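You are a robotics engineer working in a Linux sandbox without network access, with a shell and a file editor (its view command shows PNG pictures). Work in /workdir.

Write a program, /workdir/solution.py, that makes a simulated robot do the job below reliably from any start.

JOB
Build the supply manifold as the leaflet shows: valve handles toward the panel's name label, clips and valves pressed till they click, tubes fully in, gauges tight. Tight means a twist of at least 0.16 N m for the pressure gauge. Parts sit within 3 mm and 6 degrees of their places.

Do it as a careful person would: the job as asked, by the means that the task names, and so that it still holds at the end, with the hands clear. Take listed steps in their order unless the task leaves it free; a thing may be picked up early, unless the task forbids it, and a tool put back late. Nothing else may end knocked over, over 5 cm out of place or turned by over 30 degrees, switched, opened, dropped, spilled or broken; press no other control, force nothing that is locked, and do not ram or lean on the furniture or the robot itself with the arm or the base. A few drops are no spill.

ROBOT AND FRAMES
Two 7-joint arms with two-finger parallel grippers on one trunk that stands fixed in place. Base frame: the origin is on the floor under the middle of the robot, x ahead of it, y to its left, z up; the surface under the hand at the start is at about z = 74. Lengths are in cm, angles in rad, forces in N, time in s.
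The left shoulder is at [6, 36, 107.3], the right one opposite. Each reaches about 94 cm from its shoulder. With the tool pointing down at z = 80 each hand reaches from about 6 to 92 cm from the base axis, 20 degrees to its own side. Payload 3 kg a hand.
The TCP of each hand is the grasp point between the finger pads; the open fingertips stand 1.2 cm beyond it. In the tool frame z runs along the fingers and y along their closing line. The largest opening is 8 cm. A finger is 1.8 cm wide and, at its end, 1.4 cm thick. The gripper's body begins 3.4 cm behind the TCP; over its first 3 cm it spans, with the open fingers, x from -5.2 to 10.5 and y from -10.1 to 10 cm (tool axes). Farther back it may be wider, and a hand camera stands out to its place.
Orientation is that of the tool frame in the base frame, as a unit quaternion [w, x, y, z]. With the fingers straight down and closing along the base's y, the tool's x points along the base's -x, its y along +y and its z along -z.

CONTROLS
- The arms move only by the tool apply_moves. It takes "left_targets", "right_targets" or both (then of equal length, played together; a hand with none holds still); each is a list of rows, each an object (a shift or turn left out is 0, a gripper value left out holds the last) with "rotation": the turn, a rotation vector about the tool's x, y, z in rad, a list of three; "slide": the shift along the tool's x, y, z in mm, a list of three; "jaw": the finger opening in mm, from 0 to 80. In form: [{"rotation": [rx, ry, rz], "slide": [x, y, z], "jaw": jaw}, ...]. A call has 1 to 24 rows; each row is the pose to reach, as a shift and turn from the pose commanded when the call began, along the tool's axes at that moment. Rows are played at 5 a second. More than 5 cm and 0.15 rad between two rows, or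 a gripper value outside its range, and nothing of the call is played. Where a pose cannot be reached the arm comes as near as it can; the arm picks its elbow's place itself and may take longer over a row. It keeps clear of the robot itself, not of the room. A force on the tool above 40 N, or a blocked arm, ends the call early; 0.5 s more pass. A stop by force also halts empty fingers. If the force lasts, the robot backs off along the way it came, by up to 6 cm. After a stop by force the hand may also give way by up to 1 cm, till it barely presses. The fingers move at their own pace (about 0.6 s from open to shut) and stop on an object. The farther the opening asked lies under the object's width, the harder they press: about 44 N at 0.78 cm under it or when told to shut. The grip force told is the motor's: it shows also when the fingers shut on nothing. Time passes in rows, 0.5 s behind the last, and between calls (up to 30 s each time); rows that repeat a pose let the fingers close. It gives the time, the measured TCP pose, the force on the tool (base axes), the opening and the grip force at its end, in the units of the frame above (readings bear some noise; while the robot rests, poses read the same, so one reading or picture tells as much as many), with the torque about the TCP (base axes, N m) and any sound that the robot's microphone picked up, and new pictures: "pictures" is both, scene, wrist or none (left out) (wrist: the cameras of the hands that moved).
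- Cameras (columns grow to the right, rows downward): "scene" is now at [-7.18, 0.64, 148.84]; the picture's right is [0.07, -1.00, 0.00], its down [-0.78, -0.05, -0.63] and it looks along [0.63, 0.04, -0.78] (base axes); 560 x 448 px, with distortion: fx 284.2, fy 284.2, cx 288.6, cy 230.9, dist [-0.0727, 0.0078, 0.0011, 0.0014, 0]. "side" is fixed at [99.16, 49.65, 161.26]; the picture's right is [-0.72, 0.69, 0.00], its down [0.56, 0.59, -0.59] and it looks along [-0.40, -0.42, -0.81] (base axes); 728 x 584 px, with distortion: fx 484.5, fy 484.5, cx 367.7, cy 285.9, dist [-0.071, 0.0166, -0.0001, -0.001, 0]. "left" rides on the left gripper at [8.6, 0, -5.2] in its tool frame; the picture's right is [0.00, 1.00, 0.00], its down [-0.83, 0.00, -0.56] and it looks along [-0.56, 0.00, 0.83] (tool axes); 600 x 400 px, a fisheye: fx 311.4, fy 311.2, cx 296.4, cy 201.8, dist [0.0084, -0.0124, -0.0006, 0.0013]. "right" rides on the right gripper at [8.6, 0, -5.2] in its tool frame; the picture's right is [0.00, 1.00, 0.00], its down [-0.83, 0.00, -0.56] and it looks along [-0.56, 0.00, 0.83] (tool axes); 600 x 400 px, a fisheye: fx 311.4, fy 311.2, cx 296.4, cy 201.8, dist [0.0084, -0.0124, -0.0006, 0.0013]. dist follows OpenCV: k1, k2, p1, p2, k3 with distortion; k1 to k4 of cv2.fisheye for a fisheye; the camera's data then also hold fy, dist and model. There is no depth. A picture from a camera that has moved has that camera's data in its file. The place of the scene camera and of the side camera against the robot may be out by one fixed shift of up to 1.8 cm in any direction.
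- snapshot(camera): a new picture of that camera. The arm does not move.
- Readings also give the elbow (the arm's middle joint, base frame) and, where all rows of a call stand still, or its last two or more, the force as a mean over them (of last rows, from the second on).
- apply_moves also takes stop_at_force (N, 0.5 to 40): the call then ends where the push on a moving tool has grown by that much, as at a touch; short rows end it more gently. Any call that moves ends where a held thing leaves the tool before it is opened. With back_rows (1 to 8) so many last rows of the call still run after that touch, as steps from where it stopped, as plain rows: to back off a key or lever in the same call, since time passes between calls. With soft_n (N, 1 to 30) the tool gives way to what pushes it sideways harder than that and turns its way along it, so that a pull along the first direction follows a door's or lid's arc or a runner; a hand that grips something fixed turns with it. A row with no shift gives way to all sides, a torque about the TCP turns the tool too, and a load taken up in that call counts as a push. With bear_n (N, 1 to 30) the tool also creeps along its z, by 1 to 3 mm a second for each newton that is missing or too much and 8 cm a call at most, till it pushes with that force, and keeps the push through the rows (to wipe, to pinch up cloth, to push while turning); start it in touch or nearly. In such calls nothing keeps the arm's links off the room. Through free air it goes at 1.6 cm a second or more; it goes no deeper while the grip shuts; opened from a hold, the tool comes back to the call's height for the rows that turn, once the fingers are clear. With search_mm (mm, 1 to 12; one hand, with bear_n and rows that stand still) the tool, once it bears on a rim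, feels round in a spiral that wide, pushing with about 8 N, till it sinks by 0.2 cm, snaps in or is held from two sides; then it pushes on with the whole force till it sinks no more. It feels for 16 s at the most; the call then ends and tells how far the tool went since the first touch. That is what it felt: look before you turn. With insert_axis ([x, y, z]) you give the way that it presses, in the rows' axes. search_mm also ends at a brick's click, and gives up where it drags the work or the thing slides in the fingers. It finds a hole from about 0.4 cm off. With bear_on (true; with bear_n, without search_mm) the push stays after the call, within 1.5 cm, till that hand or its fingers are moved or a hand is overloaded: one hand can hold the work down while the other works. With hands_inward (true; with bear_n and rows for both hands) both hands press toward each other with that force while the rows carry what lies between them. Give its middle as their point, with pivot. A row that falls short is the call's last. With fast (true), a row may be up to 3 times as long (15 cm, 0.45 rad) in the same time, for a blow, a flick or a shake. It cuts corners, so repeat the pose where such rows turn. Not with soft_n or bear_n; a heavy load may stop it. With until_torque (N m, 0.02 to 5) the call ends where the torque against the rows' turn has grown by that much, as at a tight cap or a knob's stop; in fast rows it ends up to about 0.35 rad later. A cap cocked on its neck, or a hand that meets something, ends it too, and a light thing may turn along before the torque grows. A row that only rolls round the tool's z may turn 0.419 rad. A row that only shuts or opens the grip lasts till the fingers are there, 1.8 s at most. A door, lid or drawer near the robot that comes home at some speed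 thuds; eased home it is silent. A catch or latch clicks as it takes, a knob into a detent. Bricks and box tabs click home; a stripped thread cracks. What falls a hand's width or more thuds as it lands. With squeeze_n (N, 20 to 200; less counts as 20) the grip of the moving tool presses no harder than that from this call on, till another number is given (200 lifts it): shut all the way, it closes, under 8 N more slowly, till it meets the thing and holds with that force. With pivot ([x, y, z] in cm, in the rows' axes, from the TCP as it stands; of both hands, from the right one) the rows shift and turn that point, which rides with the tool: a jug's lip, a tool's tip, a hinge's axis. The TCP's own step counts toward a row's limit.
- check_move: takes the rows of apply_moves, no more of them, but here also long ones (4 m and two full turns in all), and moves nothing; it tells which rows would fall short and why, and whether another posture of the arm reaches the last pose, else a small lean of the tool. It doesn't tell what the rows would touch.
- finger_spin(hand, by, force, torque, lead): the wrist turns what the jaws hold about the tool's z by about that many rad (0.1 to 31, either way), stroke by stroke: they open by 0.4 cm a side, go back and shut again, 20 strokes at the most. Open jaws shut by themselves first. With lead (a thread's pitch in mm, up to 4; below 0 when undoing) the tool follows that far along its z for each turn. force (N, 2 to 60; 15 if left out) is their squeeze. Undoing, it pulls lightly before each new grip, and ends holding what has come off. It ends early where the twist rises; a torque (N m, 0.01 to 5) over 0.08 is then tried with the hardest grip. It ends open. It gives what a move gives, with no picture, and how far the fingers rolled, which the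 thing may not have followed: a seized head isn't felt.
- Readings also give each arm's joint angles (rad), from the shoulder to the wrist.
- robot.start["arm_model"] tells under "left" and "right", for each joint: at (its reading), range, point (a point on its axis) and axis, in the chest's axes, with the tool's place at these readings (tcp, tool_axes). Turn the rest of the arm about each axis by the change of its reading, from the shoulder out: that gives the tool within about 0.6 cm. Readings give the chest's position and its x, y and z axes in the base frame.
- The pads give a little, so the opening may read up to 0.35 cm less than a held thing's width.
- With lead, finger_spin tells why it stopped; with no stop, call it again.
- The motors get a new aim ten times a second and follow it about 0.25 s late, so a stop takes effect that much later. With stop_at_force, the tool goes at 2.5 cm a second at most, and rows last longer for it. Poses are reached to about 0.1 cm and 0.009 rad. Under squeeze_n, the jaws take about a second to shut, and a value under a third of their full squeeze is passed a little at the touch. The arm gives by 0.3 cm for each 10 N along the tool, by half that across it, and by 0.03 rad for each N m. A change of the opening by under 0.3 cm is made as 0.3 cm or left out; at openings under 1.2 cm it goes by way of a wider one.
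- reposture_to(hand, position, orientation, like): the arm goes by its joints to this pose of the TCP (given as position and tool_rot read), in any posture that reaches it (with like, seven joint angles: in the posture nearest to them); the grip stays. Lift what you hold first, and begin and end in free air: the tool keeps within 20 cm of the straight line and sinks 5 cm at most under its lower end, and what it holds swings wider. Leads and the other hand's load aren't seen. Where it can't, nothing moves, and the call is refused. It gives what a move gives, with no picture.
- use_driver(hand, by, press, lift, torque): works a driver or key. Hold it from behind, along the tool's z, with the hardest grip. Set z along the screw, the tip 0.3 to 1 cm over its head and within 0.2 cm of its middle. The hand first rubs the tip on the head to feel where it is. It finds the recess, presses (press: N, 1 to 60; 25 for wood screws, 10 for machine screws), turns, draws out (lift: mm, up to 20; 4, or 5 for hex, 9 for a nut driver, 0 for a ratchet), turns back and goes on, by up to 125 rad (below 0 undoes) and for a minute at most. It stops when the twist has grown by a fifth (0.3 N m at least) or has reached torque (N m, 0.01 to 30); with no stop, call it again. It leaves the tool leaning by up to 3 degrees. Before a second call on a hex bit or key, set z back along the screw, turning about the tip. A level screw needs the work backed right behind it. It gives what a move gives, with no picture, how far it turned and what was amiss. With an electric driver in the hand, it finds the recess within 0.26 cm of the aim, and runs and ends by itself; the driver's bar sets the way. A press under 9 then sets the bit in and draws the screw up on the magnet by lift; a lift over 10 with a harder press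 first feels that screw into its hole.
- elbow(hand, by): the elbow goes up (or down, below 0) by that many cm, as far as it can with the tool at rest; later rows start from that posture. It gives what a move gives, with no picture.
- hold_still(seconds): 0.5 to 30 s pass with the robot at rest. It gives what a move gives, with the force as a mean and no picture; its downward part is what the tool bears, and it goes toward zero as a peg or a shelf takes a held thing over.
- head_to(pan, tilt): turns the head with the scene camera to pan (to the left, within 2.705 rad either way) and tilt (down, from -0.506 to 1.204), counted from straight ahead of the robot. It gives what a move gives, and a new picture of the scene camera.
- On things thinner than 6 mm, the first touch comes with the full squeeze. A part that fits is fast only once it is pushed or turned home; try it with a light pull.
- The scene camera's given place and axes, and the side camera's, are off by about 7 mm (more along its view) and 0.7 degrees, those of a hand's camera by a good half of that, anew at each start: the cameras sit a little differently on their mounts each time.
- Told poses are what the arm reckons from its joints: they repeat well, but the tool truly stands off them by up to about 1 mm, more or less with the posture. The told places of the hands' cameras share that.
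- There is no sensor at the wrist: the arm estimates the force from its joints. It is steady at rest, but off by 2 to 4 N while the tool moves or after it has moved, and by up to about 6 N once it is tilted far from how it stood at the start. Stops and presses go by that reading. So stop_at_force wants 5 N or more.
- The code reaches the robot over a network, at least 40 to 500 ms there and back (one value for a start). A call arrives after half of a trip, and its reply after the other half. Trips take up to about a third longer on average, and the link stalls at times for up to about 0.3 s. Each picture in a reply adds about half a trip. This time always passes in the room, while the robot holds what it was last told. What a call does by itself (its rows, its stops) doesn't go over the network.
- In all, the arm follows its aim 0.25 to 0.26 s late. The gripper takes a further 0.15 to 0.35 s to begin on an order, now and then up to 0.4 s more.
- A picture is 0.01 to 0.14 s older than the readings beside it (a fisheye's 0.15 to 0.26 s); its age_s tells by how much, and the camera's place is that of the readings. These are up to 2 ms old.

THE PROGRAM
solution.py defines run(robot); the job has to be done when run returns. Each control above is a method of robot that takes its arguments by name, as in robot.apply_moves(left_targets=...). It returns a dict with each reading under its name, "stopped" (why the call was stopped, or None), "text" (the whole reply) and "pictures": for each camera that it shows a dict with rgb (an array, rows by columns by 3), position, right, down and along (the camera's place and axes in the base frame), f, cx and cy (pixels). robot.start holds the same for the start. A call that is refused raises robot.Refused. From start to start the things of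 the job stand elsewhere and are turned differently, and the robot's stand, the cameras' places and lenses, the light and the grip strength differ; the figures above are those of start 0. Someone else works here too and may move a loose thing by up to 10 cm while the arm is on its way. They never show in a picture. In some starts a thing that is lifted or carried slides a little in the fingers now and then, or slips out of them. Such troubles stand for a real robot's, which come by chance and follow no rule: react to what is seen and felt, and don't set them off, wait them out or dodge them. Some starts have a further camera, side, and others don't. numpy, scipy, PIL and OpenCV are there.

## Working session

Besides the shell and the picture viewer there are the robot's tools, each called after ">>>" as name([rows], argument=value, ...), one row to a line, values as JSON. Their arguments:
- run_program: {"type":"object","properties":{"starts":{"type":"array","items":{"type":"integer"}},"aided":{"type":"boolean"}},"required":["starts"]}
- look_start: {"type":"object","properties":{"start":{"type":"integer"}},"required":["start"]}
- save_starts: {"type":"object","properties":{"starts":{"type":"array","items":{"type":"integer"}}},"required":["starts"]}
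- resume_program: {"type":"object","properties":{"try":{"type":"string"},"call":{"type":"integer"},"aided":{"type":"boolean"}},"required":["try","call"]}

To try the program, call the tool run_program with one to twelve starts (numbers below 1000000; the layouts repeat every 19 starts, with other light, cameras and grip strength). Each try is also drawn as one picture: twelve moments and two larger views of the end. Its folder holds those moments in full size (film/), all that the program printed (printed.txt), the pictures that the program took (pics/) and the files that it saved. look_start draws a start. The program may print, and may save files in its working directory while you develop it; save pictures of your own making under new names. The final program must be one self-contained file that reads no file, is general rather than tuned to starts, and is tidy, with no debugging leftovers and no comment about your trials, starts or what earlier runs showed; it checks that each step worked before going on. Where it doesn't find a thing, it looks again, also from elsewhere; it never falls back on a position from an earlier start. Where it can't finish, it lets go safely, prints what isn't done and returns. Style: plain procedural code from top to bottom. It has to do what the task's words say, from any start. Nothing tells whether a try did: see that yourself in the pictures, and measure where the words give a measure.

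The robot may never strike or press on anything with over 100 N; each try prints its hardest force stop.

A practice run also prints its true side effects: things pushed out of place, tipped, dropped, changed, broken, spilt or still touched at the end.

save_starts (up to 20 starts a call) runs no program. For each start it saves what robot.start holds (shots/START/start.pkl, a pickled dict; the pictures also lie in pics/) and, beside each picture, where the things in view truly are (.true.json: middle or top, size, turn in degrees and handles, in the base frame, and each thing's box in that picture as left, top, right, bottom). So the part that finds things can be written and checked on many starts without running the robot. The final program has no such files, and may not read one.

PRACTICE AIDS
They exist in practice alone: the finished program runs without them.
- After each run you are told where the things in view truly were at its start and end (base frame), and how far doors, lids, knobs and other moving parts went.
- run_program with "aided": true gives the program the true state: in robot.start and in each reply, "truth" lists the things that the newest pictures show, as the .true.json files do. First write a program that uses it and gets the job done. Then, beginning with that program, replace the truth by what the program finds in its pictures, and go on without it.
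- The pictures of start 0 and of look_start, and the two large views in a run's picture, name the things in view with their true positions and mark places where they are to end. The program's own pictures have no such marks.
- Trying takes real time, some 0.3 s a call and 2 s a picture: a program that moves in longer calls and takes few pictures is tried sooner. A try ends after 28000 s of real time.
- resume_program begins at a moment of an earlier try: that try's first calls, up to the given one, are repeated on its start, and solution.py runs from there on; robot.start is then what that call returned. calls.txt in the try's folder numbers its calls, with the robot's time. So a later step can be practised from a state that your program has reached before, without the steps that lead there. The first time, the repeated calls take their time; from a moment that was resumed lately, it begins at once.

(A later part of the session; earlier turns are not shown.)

```bash
cd /workdir && ls && wc -l src/*.py
```

```text
G.json
a.txt
alldet.sh
allmock.sh
allplan.sh
b.txt
base.py
build.py
crop.py
det
det.py
dev.py
e.py
e1.py
e2.py
e3.py
e3b.py
e3lib.py
e4.py
e5.py
e6.py
ed.py
ev.py
fit.pkl
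fitshape.py
kin_test.py
la.npy
labels.py
lb.npy
lib.py
mock.py
montage.py
mv.py
old_x_dev.py
pics
ps.txt
rep.py
runs
s9.pkl
shots
solution.py
src
src_016
src_018
src_019
st.py
start0
t.py
t1.py
t10.py
t11.py
t12.py
t13.py
t14.py
t15.py
t16.py
t17.py
t18.py
t19.py
t2.py
t20.py
t21.py
t22.py
t23.py
t24.py
t25.py
t26.py
t27.py
t28.py
t29.py
t3.py
t4.py
t5.py
t6.py
t7.py
t8.py
t8b.py
t9.py
train.py
v
   114 src/a_head.py
    74 src/b_kin.py
   198 src/c_shapes.py
   313 src/d_move.py
   290 src/e_see.py
   301 src/f_find.py
   303 src/g_grasp.py
   313 src/h_look.py
   449 src/i_work.py
   114 src/x_dev.py
  2469 total
```

```bash
cd /workdir && cat src/a_head.py src/b_kin.py
```

```text
"""Builds the supply manifold with two arms and their hand cameras.

Lengths are in cm and angles in rad. A pose is a 4 x 4 matrix; most helpers also take stacks of them.
"""
import functools
import itertools
import math
from types import SimpleNamespace

import cv2
import numpy as np
from scipy import ndimage, sparse
from scipy.linalg import block_diag
from scipy.spatial.distance import cdist
from scipy.spatial.transform import Rotation

ARMS = ("left", "right")
OTHER = {"left": "right", "right": "left"}
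SIDE = {"left": 1.0, "right": -1.0}
X, Y, Z = np.eye(3)

state = SimpleNamespace()


class Setback(Exception):
    """A step did not work out; the caller may look again and retry it."""


def among(thing, things):
    return any(thing is other for other in things)


# ---------------------------------------------------------------- poses

def norm(v):
    return np.linalg.norm(v, axis=-1)


def unit(v):
    v = np.asarray(v, float)
    return v / np.maximum(norm(v), 1e-12)[..., None]


def pose(position=(0, 0, 0), rotation=np.eye(3)):
    position, rotation = np.asarray(position, float), np.asarray(rotation, float)
    out = np.zeros(np.broadcast_shapes(position.shape[:-1], rotation.shape[:-2]) + (4, 4))
    out[..., :3, :3], out[..., :3, 3], out[..., 3, 3] = rotation, position, 1.0
    return out


def shift(x=0.0, y=0.0, z=0.0):
    return pose(np.stack(np.broadcast_arrays(x, y, z), -1))


def spin(vector):
    """The pose that turns by a rotation vector."""
    vector = np.asarray(vector, float)
    matrix = Rotation.from_rotvec(vector.reshape(-1, 3)).as_matrix()
    return pose(rotation=matrix.reshape(vector.shape + (3,)))


def turn(axis, angle):
    return spin(np.asarray(angle, float)[..., None] * axis)


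def turn_vector(poses):
    vector = Rotation.from_matrix(poses[..., :3, :3].reshape(-1, 3, 3)).as_rotvec()
    return vector.reshape(poses.shape[:-2] + (3,))


def inverse(poses):
    back = np.swapaxes(poses[..., :3, :3], -1, -2)
    return pose(-(back @ poses[..., :3, 3:])[..., 0], back)


def place(poses, points):
    """Points (n, 3) carried by a pose, or by each of a stack of poses."""
    return np.asarray(points, float) @ np.swapaxes(poses[..., :3, :3], -1, -2) + poses[..., None, :3, 3]


def frame(position, z_axis, x_hint):
    z_axis = unit(z_axis)
    y_axis = unit(np.cross(z_axis, x_hint))
    return pose(position, np.stack(np.broadcast_arrays(np.cross(y_axis, z_axis), y_axis, z_axis), -1))


def moved(poses, offset):
    """Poses shifted along the base's axes."""
    return pose(poses[..., :3, 3] + offset, poses[..., :3, :3])


def gap(first, second):
    """Distance and angle between poses."""
    step = inverse(first) @ second
    return norm(step[..., :3, 3]), norm(turn_vector(step))


def blend(first, second, shares):
    step = inverse(first) @ second
    shares = np.asarray(shares, float)[:, None]
    return first @ moved(spin(shares * turn_vector(step)), shares * step[:3, 3])


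def combinations(*choices):
    """All products of one pose from each stack, in order."""
    out = np.eye(4)[None]
    for stack in choices:
        out = (out[:, None] @ np.reshape(stack, (1, -1, 4, 4))).reshape(-1, 4, 4)
    return out


DOWN = turn(Y, math.pi)


# ---------------------------------------------------------------- the arms' kinematics

def read_arm_model(arm):
    told = state.reply["arm_model"][arm]
    chest = pose(state.reply["chest position"], np.transpose(state.reply["chest axes"]))
    axes = unit(np.array(told["axis"]) @ chest[:3, :3].T)
    cross = np.array([np.cross(np.eye(3), axis) for axis in axes])
    tool = chest @ frame(told["tcp"], told["tool_axes"][2], told["tool_axes"][0])
    return SimpleNamespace(at=np.array(told["at"]), limits=np.array(told["range"]), axes=axes, cross=cross,
                           points=place(chest, told["point"]), tool=tool)


def forward(arm, angles):
    """Tool poses, Jacobians and joint centres for a stack of joint angles."""
    model = state.model[arm]
    change = (angles - model.at)[..., None, None]
    turns = np.eye(3) + np.sin(change) * model.cross + (1 - np.cos(change)) * (model.cross @ model.cross)
    links = pose(model.points - (turns @ model.points[..., None])[..., 0], turns)
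    for joint in range(1, 7):
        links[:, joint] = links[:, joint - 1] @ links[:, joint]
    axes = (links[..., :3, :3] @ model.axes[..., None])[..., 0]
    centres = (links[..., :3, :3] @ model.points[..., None])[..., 0] + links[..., :3, 3]
    tool = links[:, 6] @ model.tool
    jacobian = np.concatenate([np.cross(axes, tool[:, None, :3, 3] - centres) / 30, axes], -1)
    return tool, np.swapaxes(jacobian, 1, 2), centres


def track(arm, angles, goals, rounds, free=np.ones(7)):
    """Least joint motion toward the goals, as the arm makes it. Gives the angles and what is missed."""
    for done in range(rounds + 1):
        tool, jacobian, _ = forward(arm, angles)
        error = np.concatenate([(goals[:, :3, 3] - tool[:, :3, 3]) / 30, turn_vector(goals @ inverse(tool))], 1)
        if done == rounds:
            return angles, norm(error) * 30
        jacobian = jacobian * free
        across = np.swapaxes(jacobian, 1, 2)
        step = (across @ np.linalg.solve(jacobian @ across + 2e-4 * np.eye(6), error[..., None]))[..., 0]
        angles = angles + step / np.maximum(1.0, np.abs(step).max(1, keepdims=True) / 0.5)


def joint_room(arm, angles):
    """How far the tightest joint is from its end; a stretched elbow counts as an end."""
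    low, high = state.model[arm].limits.T
    return np.minimum(np.minimum(angles - low, high - angles).min(-1), angles[..., 3] - 0.62)


def posture(arm, goals):
    """Elbow-up joint angles for the goals, and their room to the joints' ends (below 0: out of reach)."""
    model = state.model[arm]
    ahead = goals[:, :3, 3] - 15 * goals[:, :3, 2] - model.points[0]
    angles = np.tile([0.0, 0.2, 0.0, 2.0, 0.0, 1.0, -0.8], (len(goals), 1))
    angles[:, 0] = np.arctan2(ahead[:, 1], ahead[:, 0]) * model.axes[0, 2]
    tool = forward(arm, angles)[0]
    swing = np.cross(tool[:, :3, 2], goals[:, :3, 2])
    swing = unit(swing) * np.arctan2(norm(swing), (tool[:, :3, 2] * goals[:, :3, 2]).sum(1))[:, None]
    roll = turn_vector(inverse(spin(swing) @ tool) @ goals)[:, 2]
    angles[:, 6] += roll * np.sign(model.axes[6] @ model.tool[:3, 2])
    angles, missed = track(arm, angles, goals, 10, free=np.array([1, 1, 0, 1, 1, 1, 1.0]))
    middle = model.limits[6].mean()
    angles[:, 6] = (angles[:, 6] - middle + math.pi) % (2 * math.pi) - math.pi + middle
    return angles, np.where(missed < 0.05, joint_room(arm, angles), -1.0)


def follow(arm, start, paths):
    """Joint angles along a stack of tool paths, and each path's least room to the joints' ends."""
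    angles = np.broadcast_to(start, (len(paths), 7))
    trail, room = [], np.full(len(paths), np.inf)
    for index in range(paths.shape[1]):
        angles, missed = track(arm, angles, paths[:, index], 2)
        room = np.minimum(room, np.where(missed < 0.3, joint_room(arm, angles), -1.0))
        trail.append(angles)
    return np.stack(trail, 1), room
```

```bash
cd /workdir && cat src/c_shapes.py src/d_move.py
```

```text
# ---------------------------------------------------------------- shapes of the parts and of the hand

COLOURS = ("green", "wood", "brass", "copper", "red", "blue", "black", "white", "other")
SOLID = np.dtype([("pose", float, (4, 4)), ("half", float, 3), ("round", bool), ("colour", int)])

TABLE = 74.0
BOARD, PANEL = 0.9, 1.85
ROW = {"red": 5.0, "blue": -3.8}
SADDLE, PIN = 12.2, 2.06
STUBS, NIPPLE = (-8.4, -3.0, 2.4), 8.0
LEAN = 0.52
PEG, PEGS = 0.45, np.array([(x, y, 0) for x in (4, -2) for y in (-10.5, -3.5, 3.5)] + [(-0.4, 11, 0)])


def box(centre, size, colour="other", turned=np.eye(4)):
    return shift(*centre) @ turned, np.array(size) / 2, False, COLOURS.index(colour)


def rod(centre, radius, length, colour="other", turned=np.eye(4)):
    return shift(*centre) @ turned, (radius, radius, length / 2), True, COLOURS.index(colour)


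def panel_shape(colour):
    solids = [box((0, 0, PANEL / 2), (32.85, 18.85, PANEL), "wood"), box((0, -8.5, PANEL), (12, 1.4, 0.04), "white")]
    for colour, row in ROW.items():
        solids.append(box((0, row - 2.8, PANEL), (7, 1.6, 0.04), colour))
        for end in (-1, 1):
            solids.append(box((end * SADDLE, row, 2.24), (2.0, 5.6, 0.78), colour))
            solids.append(box((end * 14.51, row, 2.95), (0.76, 2.38, 2.2), colour))
            for side in (-1, 1):
                solids.append(rod((end * SADDLE, row + side * PIN, 4.1), 0.49, 2.94, colour))
                solids.append(rod((end * SADDLE, row + side * PIN, 6.13), 0.27, 1.14))
    return solids


def board_shape(colour):
    return [box((0, 0, BOARD / 2), (23.85, 29.85, BOARD), "wood")]


def leaflet_shape(colour):
    return [box((0, 0, 15), (0.3, 42, 30), "white")]


def header_shape(colour):
    solids = [box((0, 0, 0), (26.3, 2.9, 2.9), "brass"), rod((NIPPLE, 0, 2.15), 0.6, 1.4, "brass")]
    solids += [box((end * 13.55, 0, 0), (0.8, 2.75, 2.75), colour) for end in (-1, 1)]
    for along in STUBS:
        solids += [rod((along, 0, 1.67), 1.22, 0.45, "brass"), rod((along, 0, 2.83), 0.77, 1.88, "copper"),
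                   rod((along, 0, 3.78), 0.59, 0.04, "black")]
    return solids


def clip_shape(colour):
    return [box((0, 0, 0), (1.8, 5.8, 1.18), "black")]


def gauge_shape(colour):
    return [rod((0, 0, 1.03), 2.08, 1.68, "black"), rod((0, 0, 2.04), 1.87, 0.34, "black"),
            rod((0, 0, 2.22), 1.82, 0.04, "white"), rod((0, 0, -0.98), 1.04, 2.35, "brass")]


def valve_shape(colour):
    return [rod((0, 0, 0), 1.3, 5.2, "brass"), rod((0, 0, 0), 1.38, 1.8, "brass"), rod((0, 0, 2.78), 1.25, 0.36, "black"),
            rod((0, 0, -2.78), 1.25, 0.36, "black"), rod((0, -1.7, 0), 0.38, 0.8, "brass", turn(X, math.pi / 2)),
            box((0, -2.35, 0), (0.85, 0.6, 3.25), colour)]


def tube_shape(colour):
    return [rod((0, 0, 0), 0.79, 7.5, colour)]


SHAPES = {"panel": panel_shape, "board": board_shape, "leaflet": leaflet_shape, "header": header_shape,
          "clip": clip_shape, "gauge": gauge_shape, "valve": valve_shape, "tube": tube_shape}

PARTS = ("header", "tube", "gauge", "valve", "clip")
ROUND = turn(Z, np.arange(24) * math.pi / 12)
SYMMETRIES = {"header": ROUND[:1], "clip": ROUND[::12], "gauge": ROUND, "valve": ROUND[:1], "tube": ROUND}

# These parts look alike either way up, but are made to go on one way only.
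REVERSIBLE, FLIP = ("clip", "valve", "tube"), turn(Y, math.pi)


def either_way_up(kind):
    return np.array([np.eye(4), FLIP][:1 + (kind in REVERSIBLE)])


PALM = np.array([box((0, 0, -4.9), (4.4, 20.6, 3.0)), box((0, 0, -9.0), (6.0, 20.8, 5.2)),
                 box((-4.0, 0, -6.5), (2.5, 3.4, 4.0)), box((9.3, 0, -6.4), (2.6, 2.6, 2.6), turned=turn(Y, -0.6)),
                 box((5.6, 0, -8.0), (7.0, 1.0, 1.0), turned=turn(Y, -0.4)), box((0, 0, -13.5), (6.4, 19, 4.4)),
                 rod((0, 0, -19), 4.6, 16)], SOLID)


def finger_shape(opening):
    solids = []
    for side in (-1, 1):
        solids += [box((0, side * (opening / 2 + 0.73), 0.3), (1.8, 1.46, 1.8)),
                   box((0, side * (opening / 2 + 1.4), -1.1), (2.0, 1.4, 1.0)),
                   box((0, side * (opening / 2 + 1.7), -2.5), (2.1, 1.9, 1.8))]
    return np.array(solids, SOLID)


def placed(where, solids, grown=0.0):
    solids = solids.copy()
    solids["pose"] = where @ solids["pose"]
    solids["half"] += grown
    return solids


def surface(solids, spacing):
    """Points on the solids' surfaces, edges included."""
    points = []
    for solid in solids:
        half = solid["half"]
        ticks = [np.linspace(-reach, reach, 1 + math.ceil(2 * reach / spacing)) for reach in half]
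        if solid["round"]:
            rings = [(half[0], z) for z in ticks[2]]
            rings += [(radius, end * half[2]) for radius in ticks[0][:-1] if radius >= 0 for end in (-1, 1)]
            own = np.array([(radius * math.cos(angle), radius * math.sin(angle), z) for radius, z in rings
                            for angle in np.linspace(0, 2 * math.pi, 2 + int(7 * radius / spacing))[:-1]])
        else:
            own = np.stack(np.meshgrid(*ticks), -1).reshape(-1, 3)
            own = own[(np.abs(own) > half - 1e-9).any(1)]
        points.append(place(solid["pose"], own))
    return np.concatenate(points)


def distance_to(solids, points):
    """Distance from points (..., 3) to the nearest solid; below 0 inside."""
    flat, back = np.float32(points).reshape(-1, 3).T, np.float32(inverse(solids["pose"]))
    own = np.abs(back[:, :3, :3] @ flat + back[:, :3, 3:])
    own[solids["round"], 0], own[solids["round"], 1] = np.hypot(*own[solids["round"], :2].swapaxes(0, 1)), 0
    beyond = own - np.float32(solids["half"])[..., None]
    distances = np.sqrt((np.maximum(beyond, 0) ** 2).sum(1)) + np.minimum(beyond.max(1), 0)
    return distances.min(0).reshape(np.shape(points)[:-1])


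def cast(solids, origins, rays):
    """For unit rays: the distance to the first solid that each meets, and its index (-1: none)."""
    origins = np.broadcast_to(origins, rays.shape)
    centres = solids["pose"][:, :3, 3]
    ahead = rays @ centres.T - (rays * origins).sum(1)[:, None]
    apart = (centres ** 2).sum(1) - 2 * origins @ centres.T + (origins ** 2).sum(1)[:, None] - ahead ** 2
    ray, index = np.nonzero(apart < (solids["half"] ** 2).sum(1))
    axes, half, is_round = solids["pose"][index, :3, :3], solids["half"][index], solids["round"][index]
    start = np.einsum("ni,nij->nj", origins[ray] - centres[index], axes)
    way = np.einsum("ni,nij->nj", rays[ray], axes) + 1e-12
    middle, reach = -start / way, half / np.abs(way)
    slope = (way[:, :2] ** 2).sum(1)
    closest = -(start[:, :2] * way[:, :2]).sum(1) / slope
    inside = (half[:, 0] ** 2 - ((start[:, :2] + closest[:, None] * way[:, :2]) ** 2).sum(1)) / slope
    middle[is_round, :2] = closest[is_round, None]
    reach[is_round, :2] = (np.sign(inside) * np.sqrt(np.abs(inside)))[is_round, None]
    enter, leave = (middle - reach).max(1), (middle + reach).min(1)
    hits = np.nonzero((enter < leave) & (enter > 0))[0]
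    hits = hits[np.argsort(-enter[hits])]
    depth, first = np.full(len(rays), np.inf), np.full(len(rays), -1)
    depth[ray[hits]], first[ray[hits]] = enter[hits], index[hits]
    return depth, first


def rims(solids, spacing):
    """Points on the solids' sharp edges, with the edge's direction, its two faces' normals and its solid."""
    found, owners = [], []
    for index, solid in enumerate(solids):
        half, own = solid["half"], []
        if solid["round"]:
            for angle in np.linspace(0, 2 * math.pi, max(12, int(6.3 * half[0] / spacing)), endpoint=False):
                out = math.cos(angle) * X + math.sin(angle) * Y
                own += [(half * (out + cap), np.cross(Z, out), out, cap) for cap in (Z, -Z)]
        else:
            for along, first, second in ((X, Y, Z), (Y, Z, X), (Z, X, Y)):
                count = round(2 * half @ along / spacing)
                for step, one, two in itertools.product(range(count), (first, -first), (second, -second)):
                    own.append((half * (along * ((2 * step + 1) / count - 1) + one + two), along, one, two))
        own = np.reshape(own, (-1, 4, 3)) @ solid["pose"][:3, :3].T
        own[:, 0] += solid["pose"][:3, 3]
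        found.append(own)
        owners += [index] * len(own)
    return np.concatenate(found), np.array(owners)


@functools.lru_cache(None)
def shape_of(kind, colour):
    solids = np.array(SHAPES[kind](colour), SOLID)
    size = (norm(solids["pose"][:, :3, 3]) + norm(solids["half"])).max()
    spacing = 0.25 if size < 8 else 0.5
    return dict(solids=solids, size=size, spacing=spacing, rims=rims(solids, spacing),
                dense=surface(solids, 0.18), points=surface(solids, 2 * spacing))


def new_thing(kind, colour, where):
    return SimpleNamespace(kind=kind, colour=colour, pose=where, mounted=False, top_known=False,
                           **shape_of(kind, colour))


PALM_POINTS = np.concatenate([surface(PALM[:5], 0.8), surface(PALM[5:], 1.5)])


# ---------------------------------------------------------------- free space

CELL, CORNER, CELLS = 0.2, np.array([10.0, -90.0]), (600, 900)
MARGINS, WALL = (0.1, 0.3, 0.6, 1.0, 2.0), 200


def cells_of(points):
    return tuple(np.clip((points[..., axis] - CORNER[axis]) / CELL, 0, CELLS[axis] - 1).astype(int) for axis in (0, 1))


def disc(radius):
    span = np.arange(-math.ceil(radius), math.ceil(radius) + 1)
    return (np.hypot(span[:, None], span) <= radius + 0.01).astype(np.uint8)


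def height_map(without=()):
    """The height of everything known to stand on the table."""
    heights = state.ground.copy()
    for thing in standing():
        if not among(thing, without):
            points = place(thing.pose, thing.dense)
            np.maximum.at(heights, cells_of(points), points[:, 2].astype(np.float32))
    return heights


def obstacles(without=()):
    """Height maps, widened by each of the margins."""
    heights = height_map(without)
    return [cv2.dilate(heights, disc(margin / CELL)) for margin in MARGINS]


def room_around(maps, poses, points, above=1.0):
    """The widest margin that the points keep at each pose; `above` scales its upright part."""
    room = np.zeros(len(poses))
    for first in range(0, len(poses), 500):
        part = np.float32(poses[first:first + 500, :3])
        there = (part[..., :3] @ np.float32(points).T + part[..., 3:]).swapaxes(1, 2)
        rows, columns = cells_of(there)
        cells, alive = rows * CELLS[1] + columns, np.arange(len(there))
        for margin, heights in zip(MARGINS, maps):
            alive = alive[(there[alive, :, 2] - heights.take(cells[alive])).min(1) > above * margin + 0.05]
            room[first + alive] = margin
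    return room


# Balls that cover an arm: the joint that each hangs on, its radius, and its offsets along the joints' axes.
LINKS = [(0, 6.5, {1: -6}), (0, 6.5, {1: 6}), (0, 6.5, {2: 12}), (0, 6.5, {2: 22}), (3, 6.5, {3: -6}), (3, 6.5, {3: 6}),
         (5, 6.5, {4: -32}), (5, 6.5, {4: -24}), (5, 5, {4: -17, 5: 6}), (5, 4.5, {4: -9, 5: 8}), (5, 6, {5: 7}),
         (5, 5.5, {}), (6, 5, {6: -15}), (6, 5, {6: -7})]
LINK_JOINTS, LINK_RADII = (np.array([link[column] for link in LINKS]) for column in (0, 1))
LINK_OFFSETS = np.array([[offsets.get(joint, 0) for joint in range(7)] for _, _, offsets in LINKS])
HAND_BALLS = np.array([(0, -6, -7), (0, 6, -7), (6, 0, -6), (0, 0, -2), (0, 4, -14), (0, 0, -21)])
UNDERSIDE = unit([(*around[:2, 0], -slope) for slope in (0.2, 1.2) for around in ROUND[::3]] + [-Z])


def link_balls(arm, angles):
    """Centres of the balls along an arm; the arms are each other's mirror image."""
    _, jacobian, centres = forward(arm, angles)
    return centres[:, LINK_JOINTS] - SIDE[arm] * LINK_OFFSETS @ np.swapaxes(jacobian[:, 3:], 1, 2)


def links_room(maps, arm, angles):
    """How far an arm's links keep from the walls and above what is on the table."""
    balls = link_balls(arm, angles)
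    walls = ((state.back, state.left) - balls[..., :2]).min(2) - LINK_RADII
    points = balls[:, 6:, None] + (LINK_RADII[6:, None, None] + 1) * UNDERSIDE
    heights = maps[-1][cells_of(points)]
    return np.minimum(walls.min(1) - 3, (points[..., 2] - heights * (heights < WALL)).min((1, 2)) - 2)


def arms_apart(arm, angles, other_angles):
    """The distance between the arms, and between each arm and the other's hand."""
    own, other = (np.concatenate([link_balls(which, at), place(forward(which, at)[0], HAND_BALLS)], 1)
                  for which, at in ((arm, angles), (OTHER[arm], other_angles)))
    radii = np.append(LINK_RADII, [5.5] * len(HAND_BALLS))
    gaps = norm(own[:, :, None] - other[:, None]) - radii[:, None] - radii
    gaps[:, len(LINKS):, len(LINKS):] = np.inf
    return gaps.min((1, 2))


# ---------------------------------------------------------------- moving

def tool_pose(arm):
    w, x, y, z = state.reply[f"{arm}_tool_rot"]
    return pose(state.reply[f"{arm}_position"], Rotation.from_quat([x, y, z, w]).as_matrix())


def joints(arm):
    return np.array(state.reply[f"{arm}_joint angles"])


def opening(arm):
    return state.reply[f"{arm}_opening"]


def force(arm):
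    return np.array(state.reply[f"{arm}_wrist_force"])


def command(control, **arguments):
    try:
        state.reply = getattr(state.robot, control)(**arguments)
    except state.robot.Refused as refusal:
        raise Setback(f"{control} was refused: {refusal}")
    state.clicks += "snap" in state.reply["text"]
    for arm, hold in state.holds.items():
        hold.thing.pose = tool_pose(arm) @ inverse(hold.grasp)
    return state.reply


def rows_for(arm, path, jaw=None):
    steps = inverse(tool_pose(arm)) @ path
    grip = {} if jaw is None else {"jaw": float(np.clip(jaw * 10, 0, 80))}
    return [{"rotation": rotation.tolist(), "slide": (step[:3, 3] * 10).tolist(), **grip}
            for step, rotation in zip(steps, turn_vector(steps))]


def play(arm, path, jaw=None, **options):
    return command("apply_moves", **{f"{arm}_targets": rows_for(arm, np.asarray(path), jaw)}, **options)


def paced(corners, pace):
    """Poses through the corners, at most `pace` cm apart and with a like limit on their turn."""
    distances, angles = gap(corners[:-1], corners[1:])
    marks = np.concatenate([[0], np.cumsum(np.maximum(distances / pace, angles / min(0.125, pace * 0.05)) + 1e-6)])
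    path = []
    for mark in np.linspace(0, marks[-1], 1 + math.ceil(marks[-1]))[1:]:
        leg = min(np.searchsorted(marks, mark) - 1, len(corners) - 2)
        path.append(blend(corners[leg], corners[leg + 1], [(mark - marks[leg]) / (marks[leg + 1] - marks[leg])])[0])


def failure(arm, where, message):
    """The setback of a hand at a pose; such poses are shunned from now on."""
    state.failed.append((arm, where))
    return Setback(message)


def ill_luck(arm, tools):
    """The cost of the failures that a hand has met with near each pose."""
    return sum(2.5 * (norm(tools[:, :2, 3] - where[:2, 3]) < 5) * (gap(where, tools)[1] < 0.5)
               for which, where in state.failed if which == arm)


def glide(arm, corners, pace=2.0, jaw=None, **options):
    """Moves through the given poses and checks that the tool got there."""
    path = paced(np.concatenate([tool_pose(arm)[None], np.reshape(corners, (-1, 4, 4))]), pace)
    for leg in np.array_split(path, math.ceil(len(path) / 20)):
        reply = play(arm, np.concatenate([leg, leg[-1:]]), jaw, **options)
        if not reply["stopped"] and norm(force(arm)) < 14 and 0.2 < gap(tool_pose(arm), leg[-1])[0] < 2:
            reply = play(arm, [leg[-1]] * 2, jaw, **options)
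        distance, angle = gap(tool_pose(arm), leg[-1])
        if reply["stopped"] or distance > 0.6 or angle > 0.04:
            raise failure(arm, path[-1], f"the {arm} hand did not get to its aim ({reply['stopped'] or 'it fell short'})")


def set_jaws(arm, width, **options):
    play(arm, [tool_pose(arm)] * 5, width, **options)


def carried_points(arm):
    """Points on a hand and on its load, which may swing in the fingers, the more so the longer its lever."""
    points = [PALM_POINTS[::3], surface(finger_shape(opening(arm)), 1.0)]
    if arm in state.holds:
        hold = state.holds[arm]
        sway = 0.1 + 0.012 * WEIGHT[hold.thing.kind] * norm(hold.grasp[:3, 3])
        points += list(place(turn(Y, sway * np.array([0, 1, -1])) @ inverse(hold.grasp), hold.thing.points[::3]))
    return np.concatenate(points)


def carried_solids(arm, tool):
    load = [placed(tool @ inverse(hold.grasp), hold.thing.solids) for which, hold in state.holds.items() if which == arm]
    return np.concatenate([hand_solids(tool, opening(arm), False)] + load)


def lines(arm, goal, goal_angles, winding=False):
    """Ways to the goal, the best first: up, across with the wrist's natural turn, and down."""
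    start, angles = tool_pose(arm), joints(arm)
    shares = np.linspace(0, 1, 25)[:, None]
    turning = forward(arm, angles + shares * (goal_angles - angles))[0]
    turning[0], turning[-1] = start, goal
    inward = unit((state.model[arm].points[0] - (start[:3, 3] + goal[:3, 3]) / 2) * [1, 1, 0])
    shapes = [(height, height, *bulge * inward) for height in (0, 84, 88, 93, 98, 104, 111) for bulge in (0, 8, -10)]
    if winding:
        shapes = np.random.default_rng(len(state.failed)).uniform((78, 78, -20, -20, 0), (112, 112, 20, 20, 15), (80, 5))
    paths = []
    for first, last, *bulge in shapes:
        ends = [np.append(end[:2, 3], max(end[2, 3], height)) for end, height in ((start, first), (goal, last))]
        across = pose(ends[0] + shares * (ends[1] - ends[0]) + np.sin(math.pi * shares) * bulge, turning[:, :3, :3])
        paths.append(np.concatenate([blend(start, across[0], LEG), across[1:-1], blend(across[-1], goal, LEG)]))
    paths = np.array(paths)
    trails, rooms = follow(arm, angles, paths)
    drifts = np.abs(trails[:, -1] - goal_angles).max(1)
    costs = gap(paths[:, :-1], paths[:, 1:])[0].sum(1) + 30 * np.maximum(drifts - 0.3, 0)
    usable = (rooms > 0.03) & (joint_room(arm, trails[:, -1]) > 0.05) & (drifts < (2 if winding else 0.9))
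    return [SimpleNamespace(path=paths[index], trail=trails[index], by_joints=False)
            for index in np.argsort(costs, kind="stable") if usable[index]]


def swings(arm, goal, goal_angles):
    """Ways to the goal, the lowest first: up, or up and away from the shoulder; across by the joints; and down."""
    ends = []
    for tool, angles in ((tool_pose(arm), joints(arm)), (goal, goal_angles)):
        outward = unit((tool[:3, 3] - state.model[arm].points[0]) * [1, 1, 0])
        rises = np.outer([0, 4, 8, 13, 19, 26], Z).tolist() + np.outer([8, 16], Z + 0.5 * outward).tolist()
        paths = moved(tool, np.array(rises)[:, None] * LEG[:, None])
        trails, rooms = follow(arm, angles, paths)
        ends.append([(rise[2], path, trail) for rise, path, trail, room in zip(rises, paths, trails, rooms)
                     if room > min(0.03, joint_room(arm, angles) - 0.01)])
    for (_, up, rising), (_, down, falling) in sorted(itertools.product(*ends), key=lambda pair: pair[0][0] + pair[1][0]):
        middle = np.linspace(rising[-1], falling[-1], 25)
        yield SimpleNamespace(path=np.concatenate([up, forward(arm, middle)[0], down[::-1]]),
                              trail=np.concatenate([rising, middle, falling[::-1]]), by_joints=True)


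LEG, ALOFT = np.linspace(0, 1, 6), 134
ROUTES = (lines, swings, functools.partial(lines, winding=True))


def clear_of_other(arm, way, other_angles):
    """Whether an arm that goes this way keeps away from the other one, or at least comes no nearer."""
    apart = arms_apart(arm, way.trail, other_angles[None])
    other_hand = carried_solids(OTHER[arm], forward(OTHER[arm], other_angles[None])[0][0])
    hands = distance_to(other_hand, place(way.path, carried_points(arm)[::3])).min(1)
    return apart.min() > min(4.0, apart[0] - 0.3) and hands.min() > min(3.0, hands[0] - 0.3)


def plan_travel(arm, goal, maps, routes=ROUTES, other_angles=None):
    """The first clear way to the goal, or None. The margin round the hand may shrink only right over the way's ends."""
    angles, room = posture(arm, goal[None])
    points = carried_points(arm)
    for way in (way for route in routes if room[0] > 0.03 for way in route(arm, goal, angles[0])):
        fine, links = paced(way.path, 1.2), links_room(maps, arm, way.trail)
        aside = np.min([norm(fine[:, :2, 3] - end[:2, 3]) + gap(fine, end)[1] * 10 for end in way.path[[0, -1]]], 0)
        if (links.min() > min(0, links[0] - 0.3) and (room_around(maps, fine, points) >= np.minimum(aside - 0.2, 2)).all()
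                and clear_of_other(arm, way, joints(OTHER[arm]) if other_angles is None else other_angles)):
            return way
    return None


def swing(arm, angles):
    """Takes an arm to a posture by its joints, in short steps so that it keeps to the straight way there."""
    for like in np.linspace(joints(arm), angles, 1 + math.ceil(np.abs(angles - joints(arm)).max() / 0.6))[1:]:
        tool = forward(arm, like[None])[0][0]
        x, y, z, w = Rotation.from_matrix(tool[:3, :3]).as_quat().tolist()
        reply = command("reposture_to", hand=arm, position=tool[:3, 3].tolist(), orientation=[w, x, y, z], like=like.tolist())
        if reply["stopped"]:
            raise failure(arm, tool, f"the {arm} arm was stopped ({reply['stopped']})")


def straighten_elbow(arm, maps):
    """Gives an arm whose elbow has drifted aside its upright posture again, where there is room for that."""
    here = tool_pose(arm)
    angles, room = posture(arm, here[None])
    trail = np.linspace(joints(arm), angles[0], 20)
    elbows = forward(arm, trail[[0, -1]])[2][:, 3]
    if room[0] > 0.03 and (np.abs(trail[-1] - trail[0]).max() > 0.35 or norm(elbows[1] - elbows[0]) > 5):
        way, links = SimpleNamespace(path=forward(arm, trail)[0], trail=trail), links_room(maps, arm, trail)
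        if (room_around(maps, way.path, carried_points(arm)).min() >= 2 and gap(here, way.path)[0].max() < 8
                and links.min() > min(0, links[0] - 0.3) and clear_of_other(arm, way, joints(OTHER[arm]))):
            swing(arm, angles[0])


def go(arm, way, maps, jaw=None):
    pace = 3.0 if arm in state.holds else 4.0
    if way.by_joints:
        glide(arm, way.path[len(LEG) - 1], pace)
        swing(arm, way.trail[-len(LEG)])
    glide(arm, way.path[-1] if way.by_joints else way.path, pace, jaw)
    straighten_elbow(arm, maps)


def rest_pose(arm, height=110):
    return shift(37, SIDE[arm] * 36, height) @ DOWN


def find_way(arm, goal, maps):
    """A clear way to the goal, or None; the other hand makes way for it if it holds nothing."""
    other = OTHER[arm]
    for routes in (ROUTES[:1], ROUTES[1:]):
        way = plan_travel(arm, goal, maps, routes)
        for aside in () if other in state.holds else (rest_pose(other), rest_pose(other, ALOFT)):
            if not way and plan_travel(arm, goal, maps, routes, posture(other, aside[None])[0][0]):
                retreat = plan_travel(other, aside, maps)
                if retreat:
                    go(other, retreat, maps)
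                    way = plan_travel(arm, goal, maps, routes)
        if way:
            return way
    return None


def travel(arm, goal, jaw=None, detours=True):
    """Takes the hand through free air to the goal, by way of the open middle if need be."""
    maps = obstacles()
    straighten_elbow(arm, maps)
    way = find_way(arm, goal, maps)
    detour = detours and not way and find_way(arm, shift(52, SIDE[arm] * 22, 102) @ DOWN, maps)
    if detour:
        go(arm, detour, maps)
        way = find_way(arm, goal, maps)
    if not way:
        raise failure(arm, goal, f"no clear way for the {arm} hand")
    go(arm, way, maps, jaw)


def retire(arm):
    """Takes a hand out of the way, as far as that can be done."""
    for aside in (rest_pose(arm), rest_pose(arm, ALOFT), moved(tool_pose(arm), 10 * Z)):
        try:
            return travel(arm, aside)
        except Setback as setback:
            print("Setback:", setback)
```

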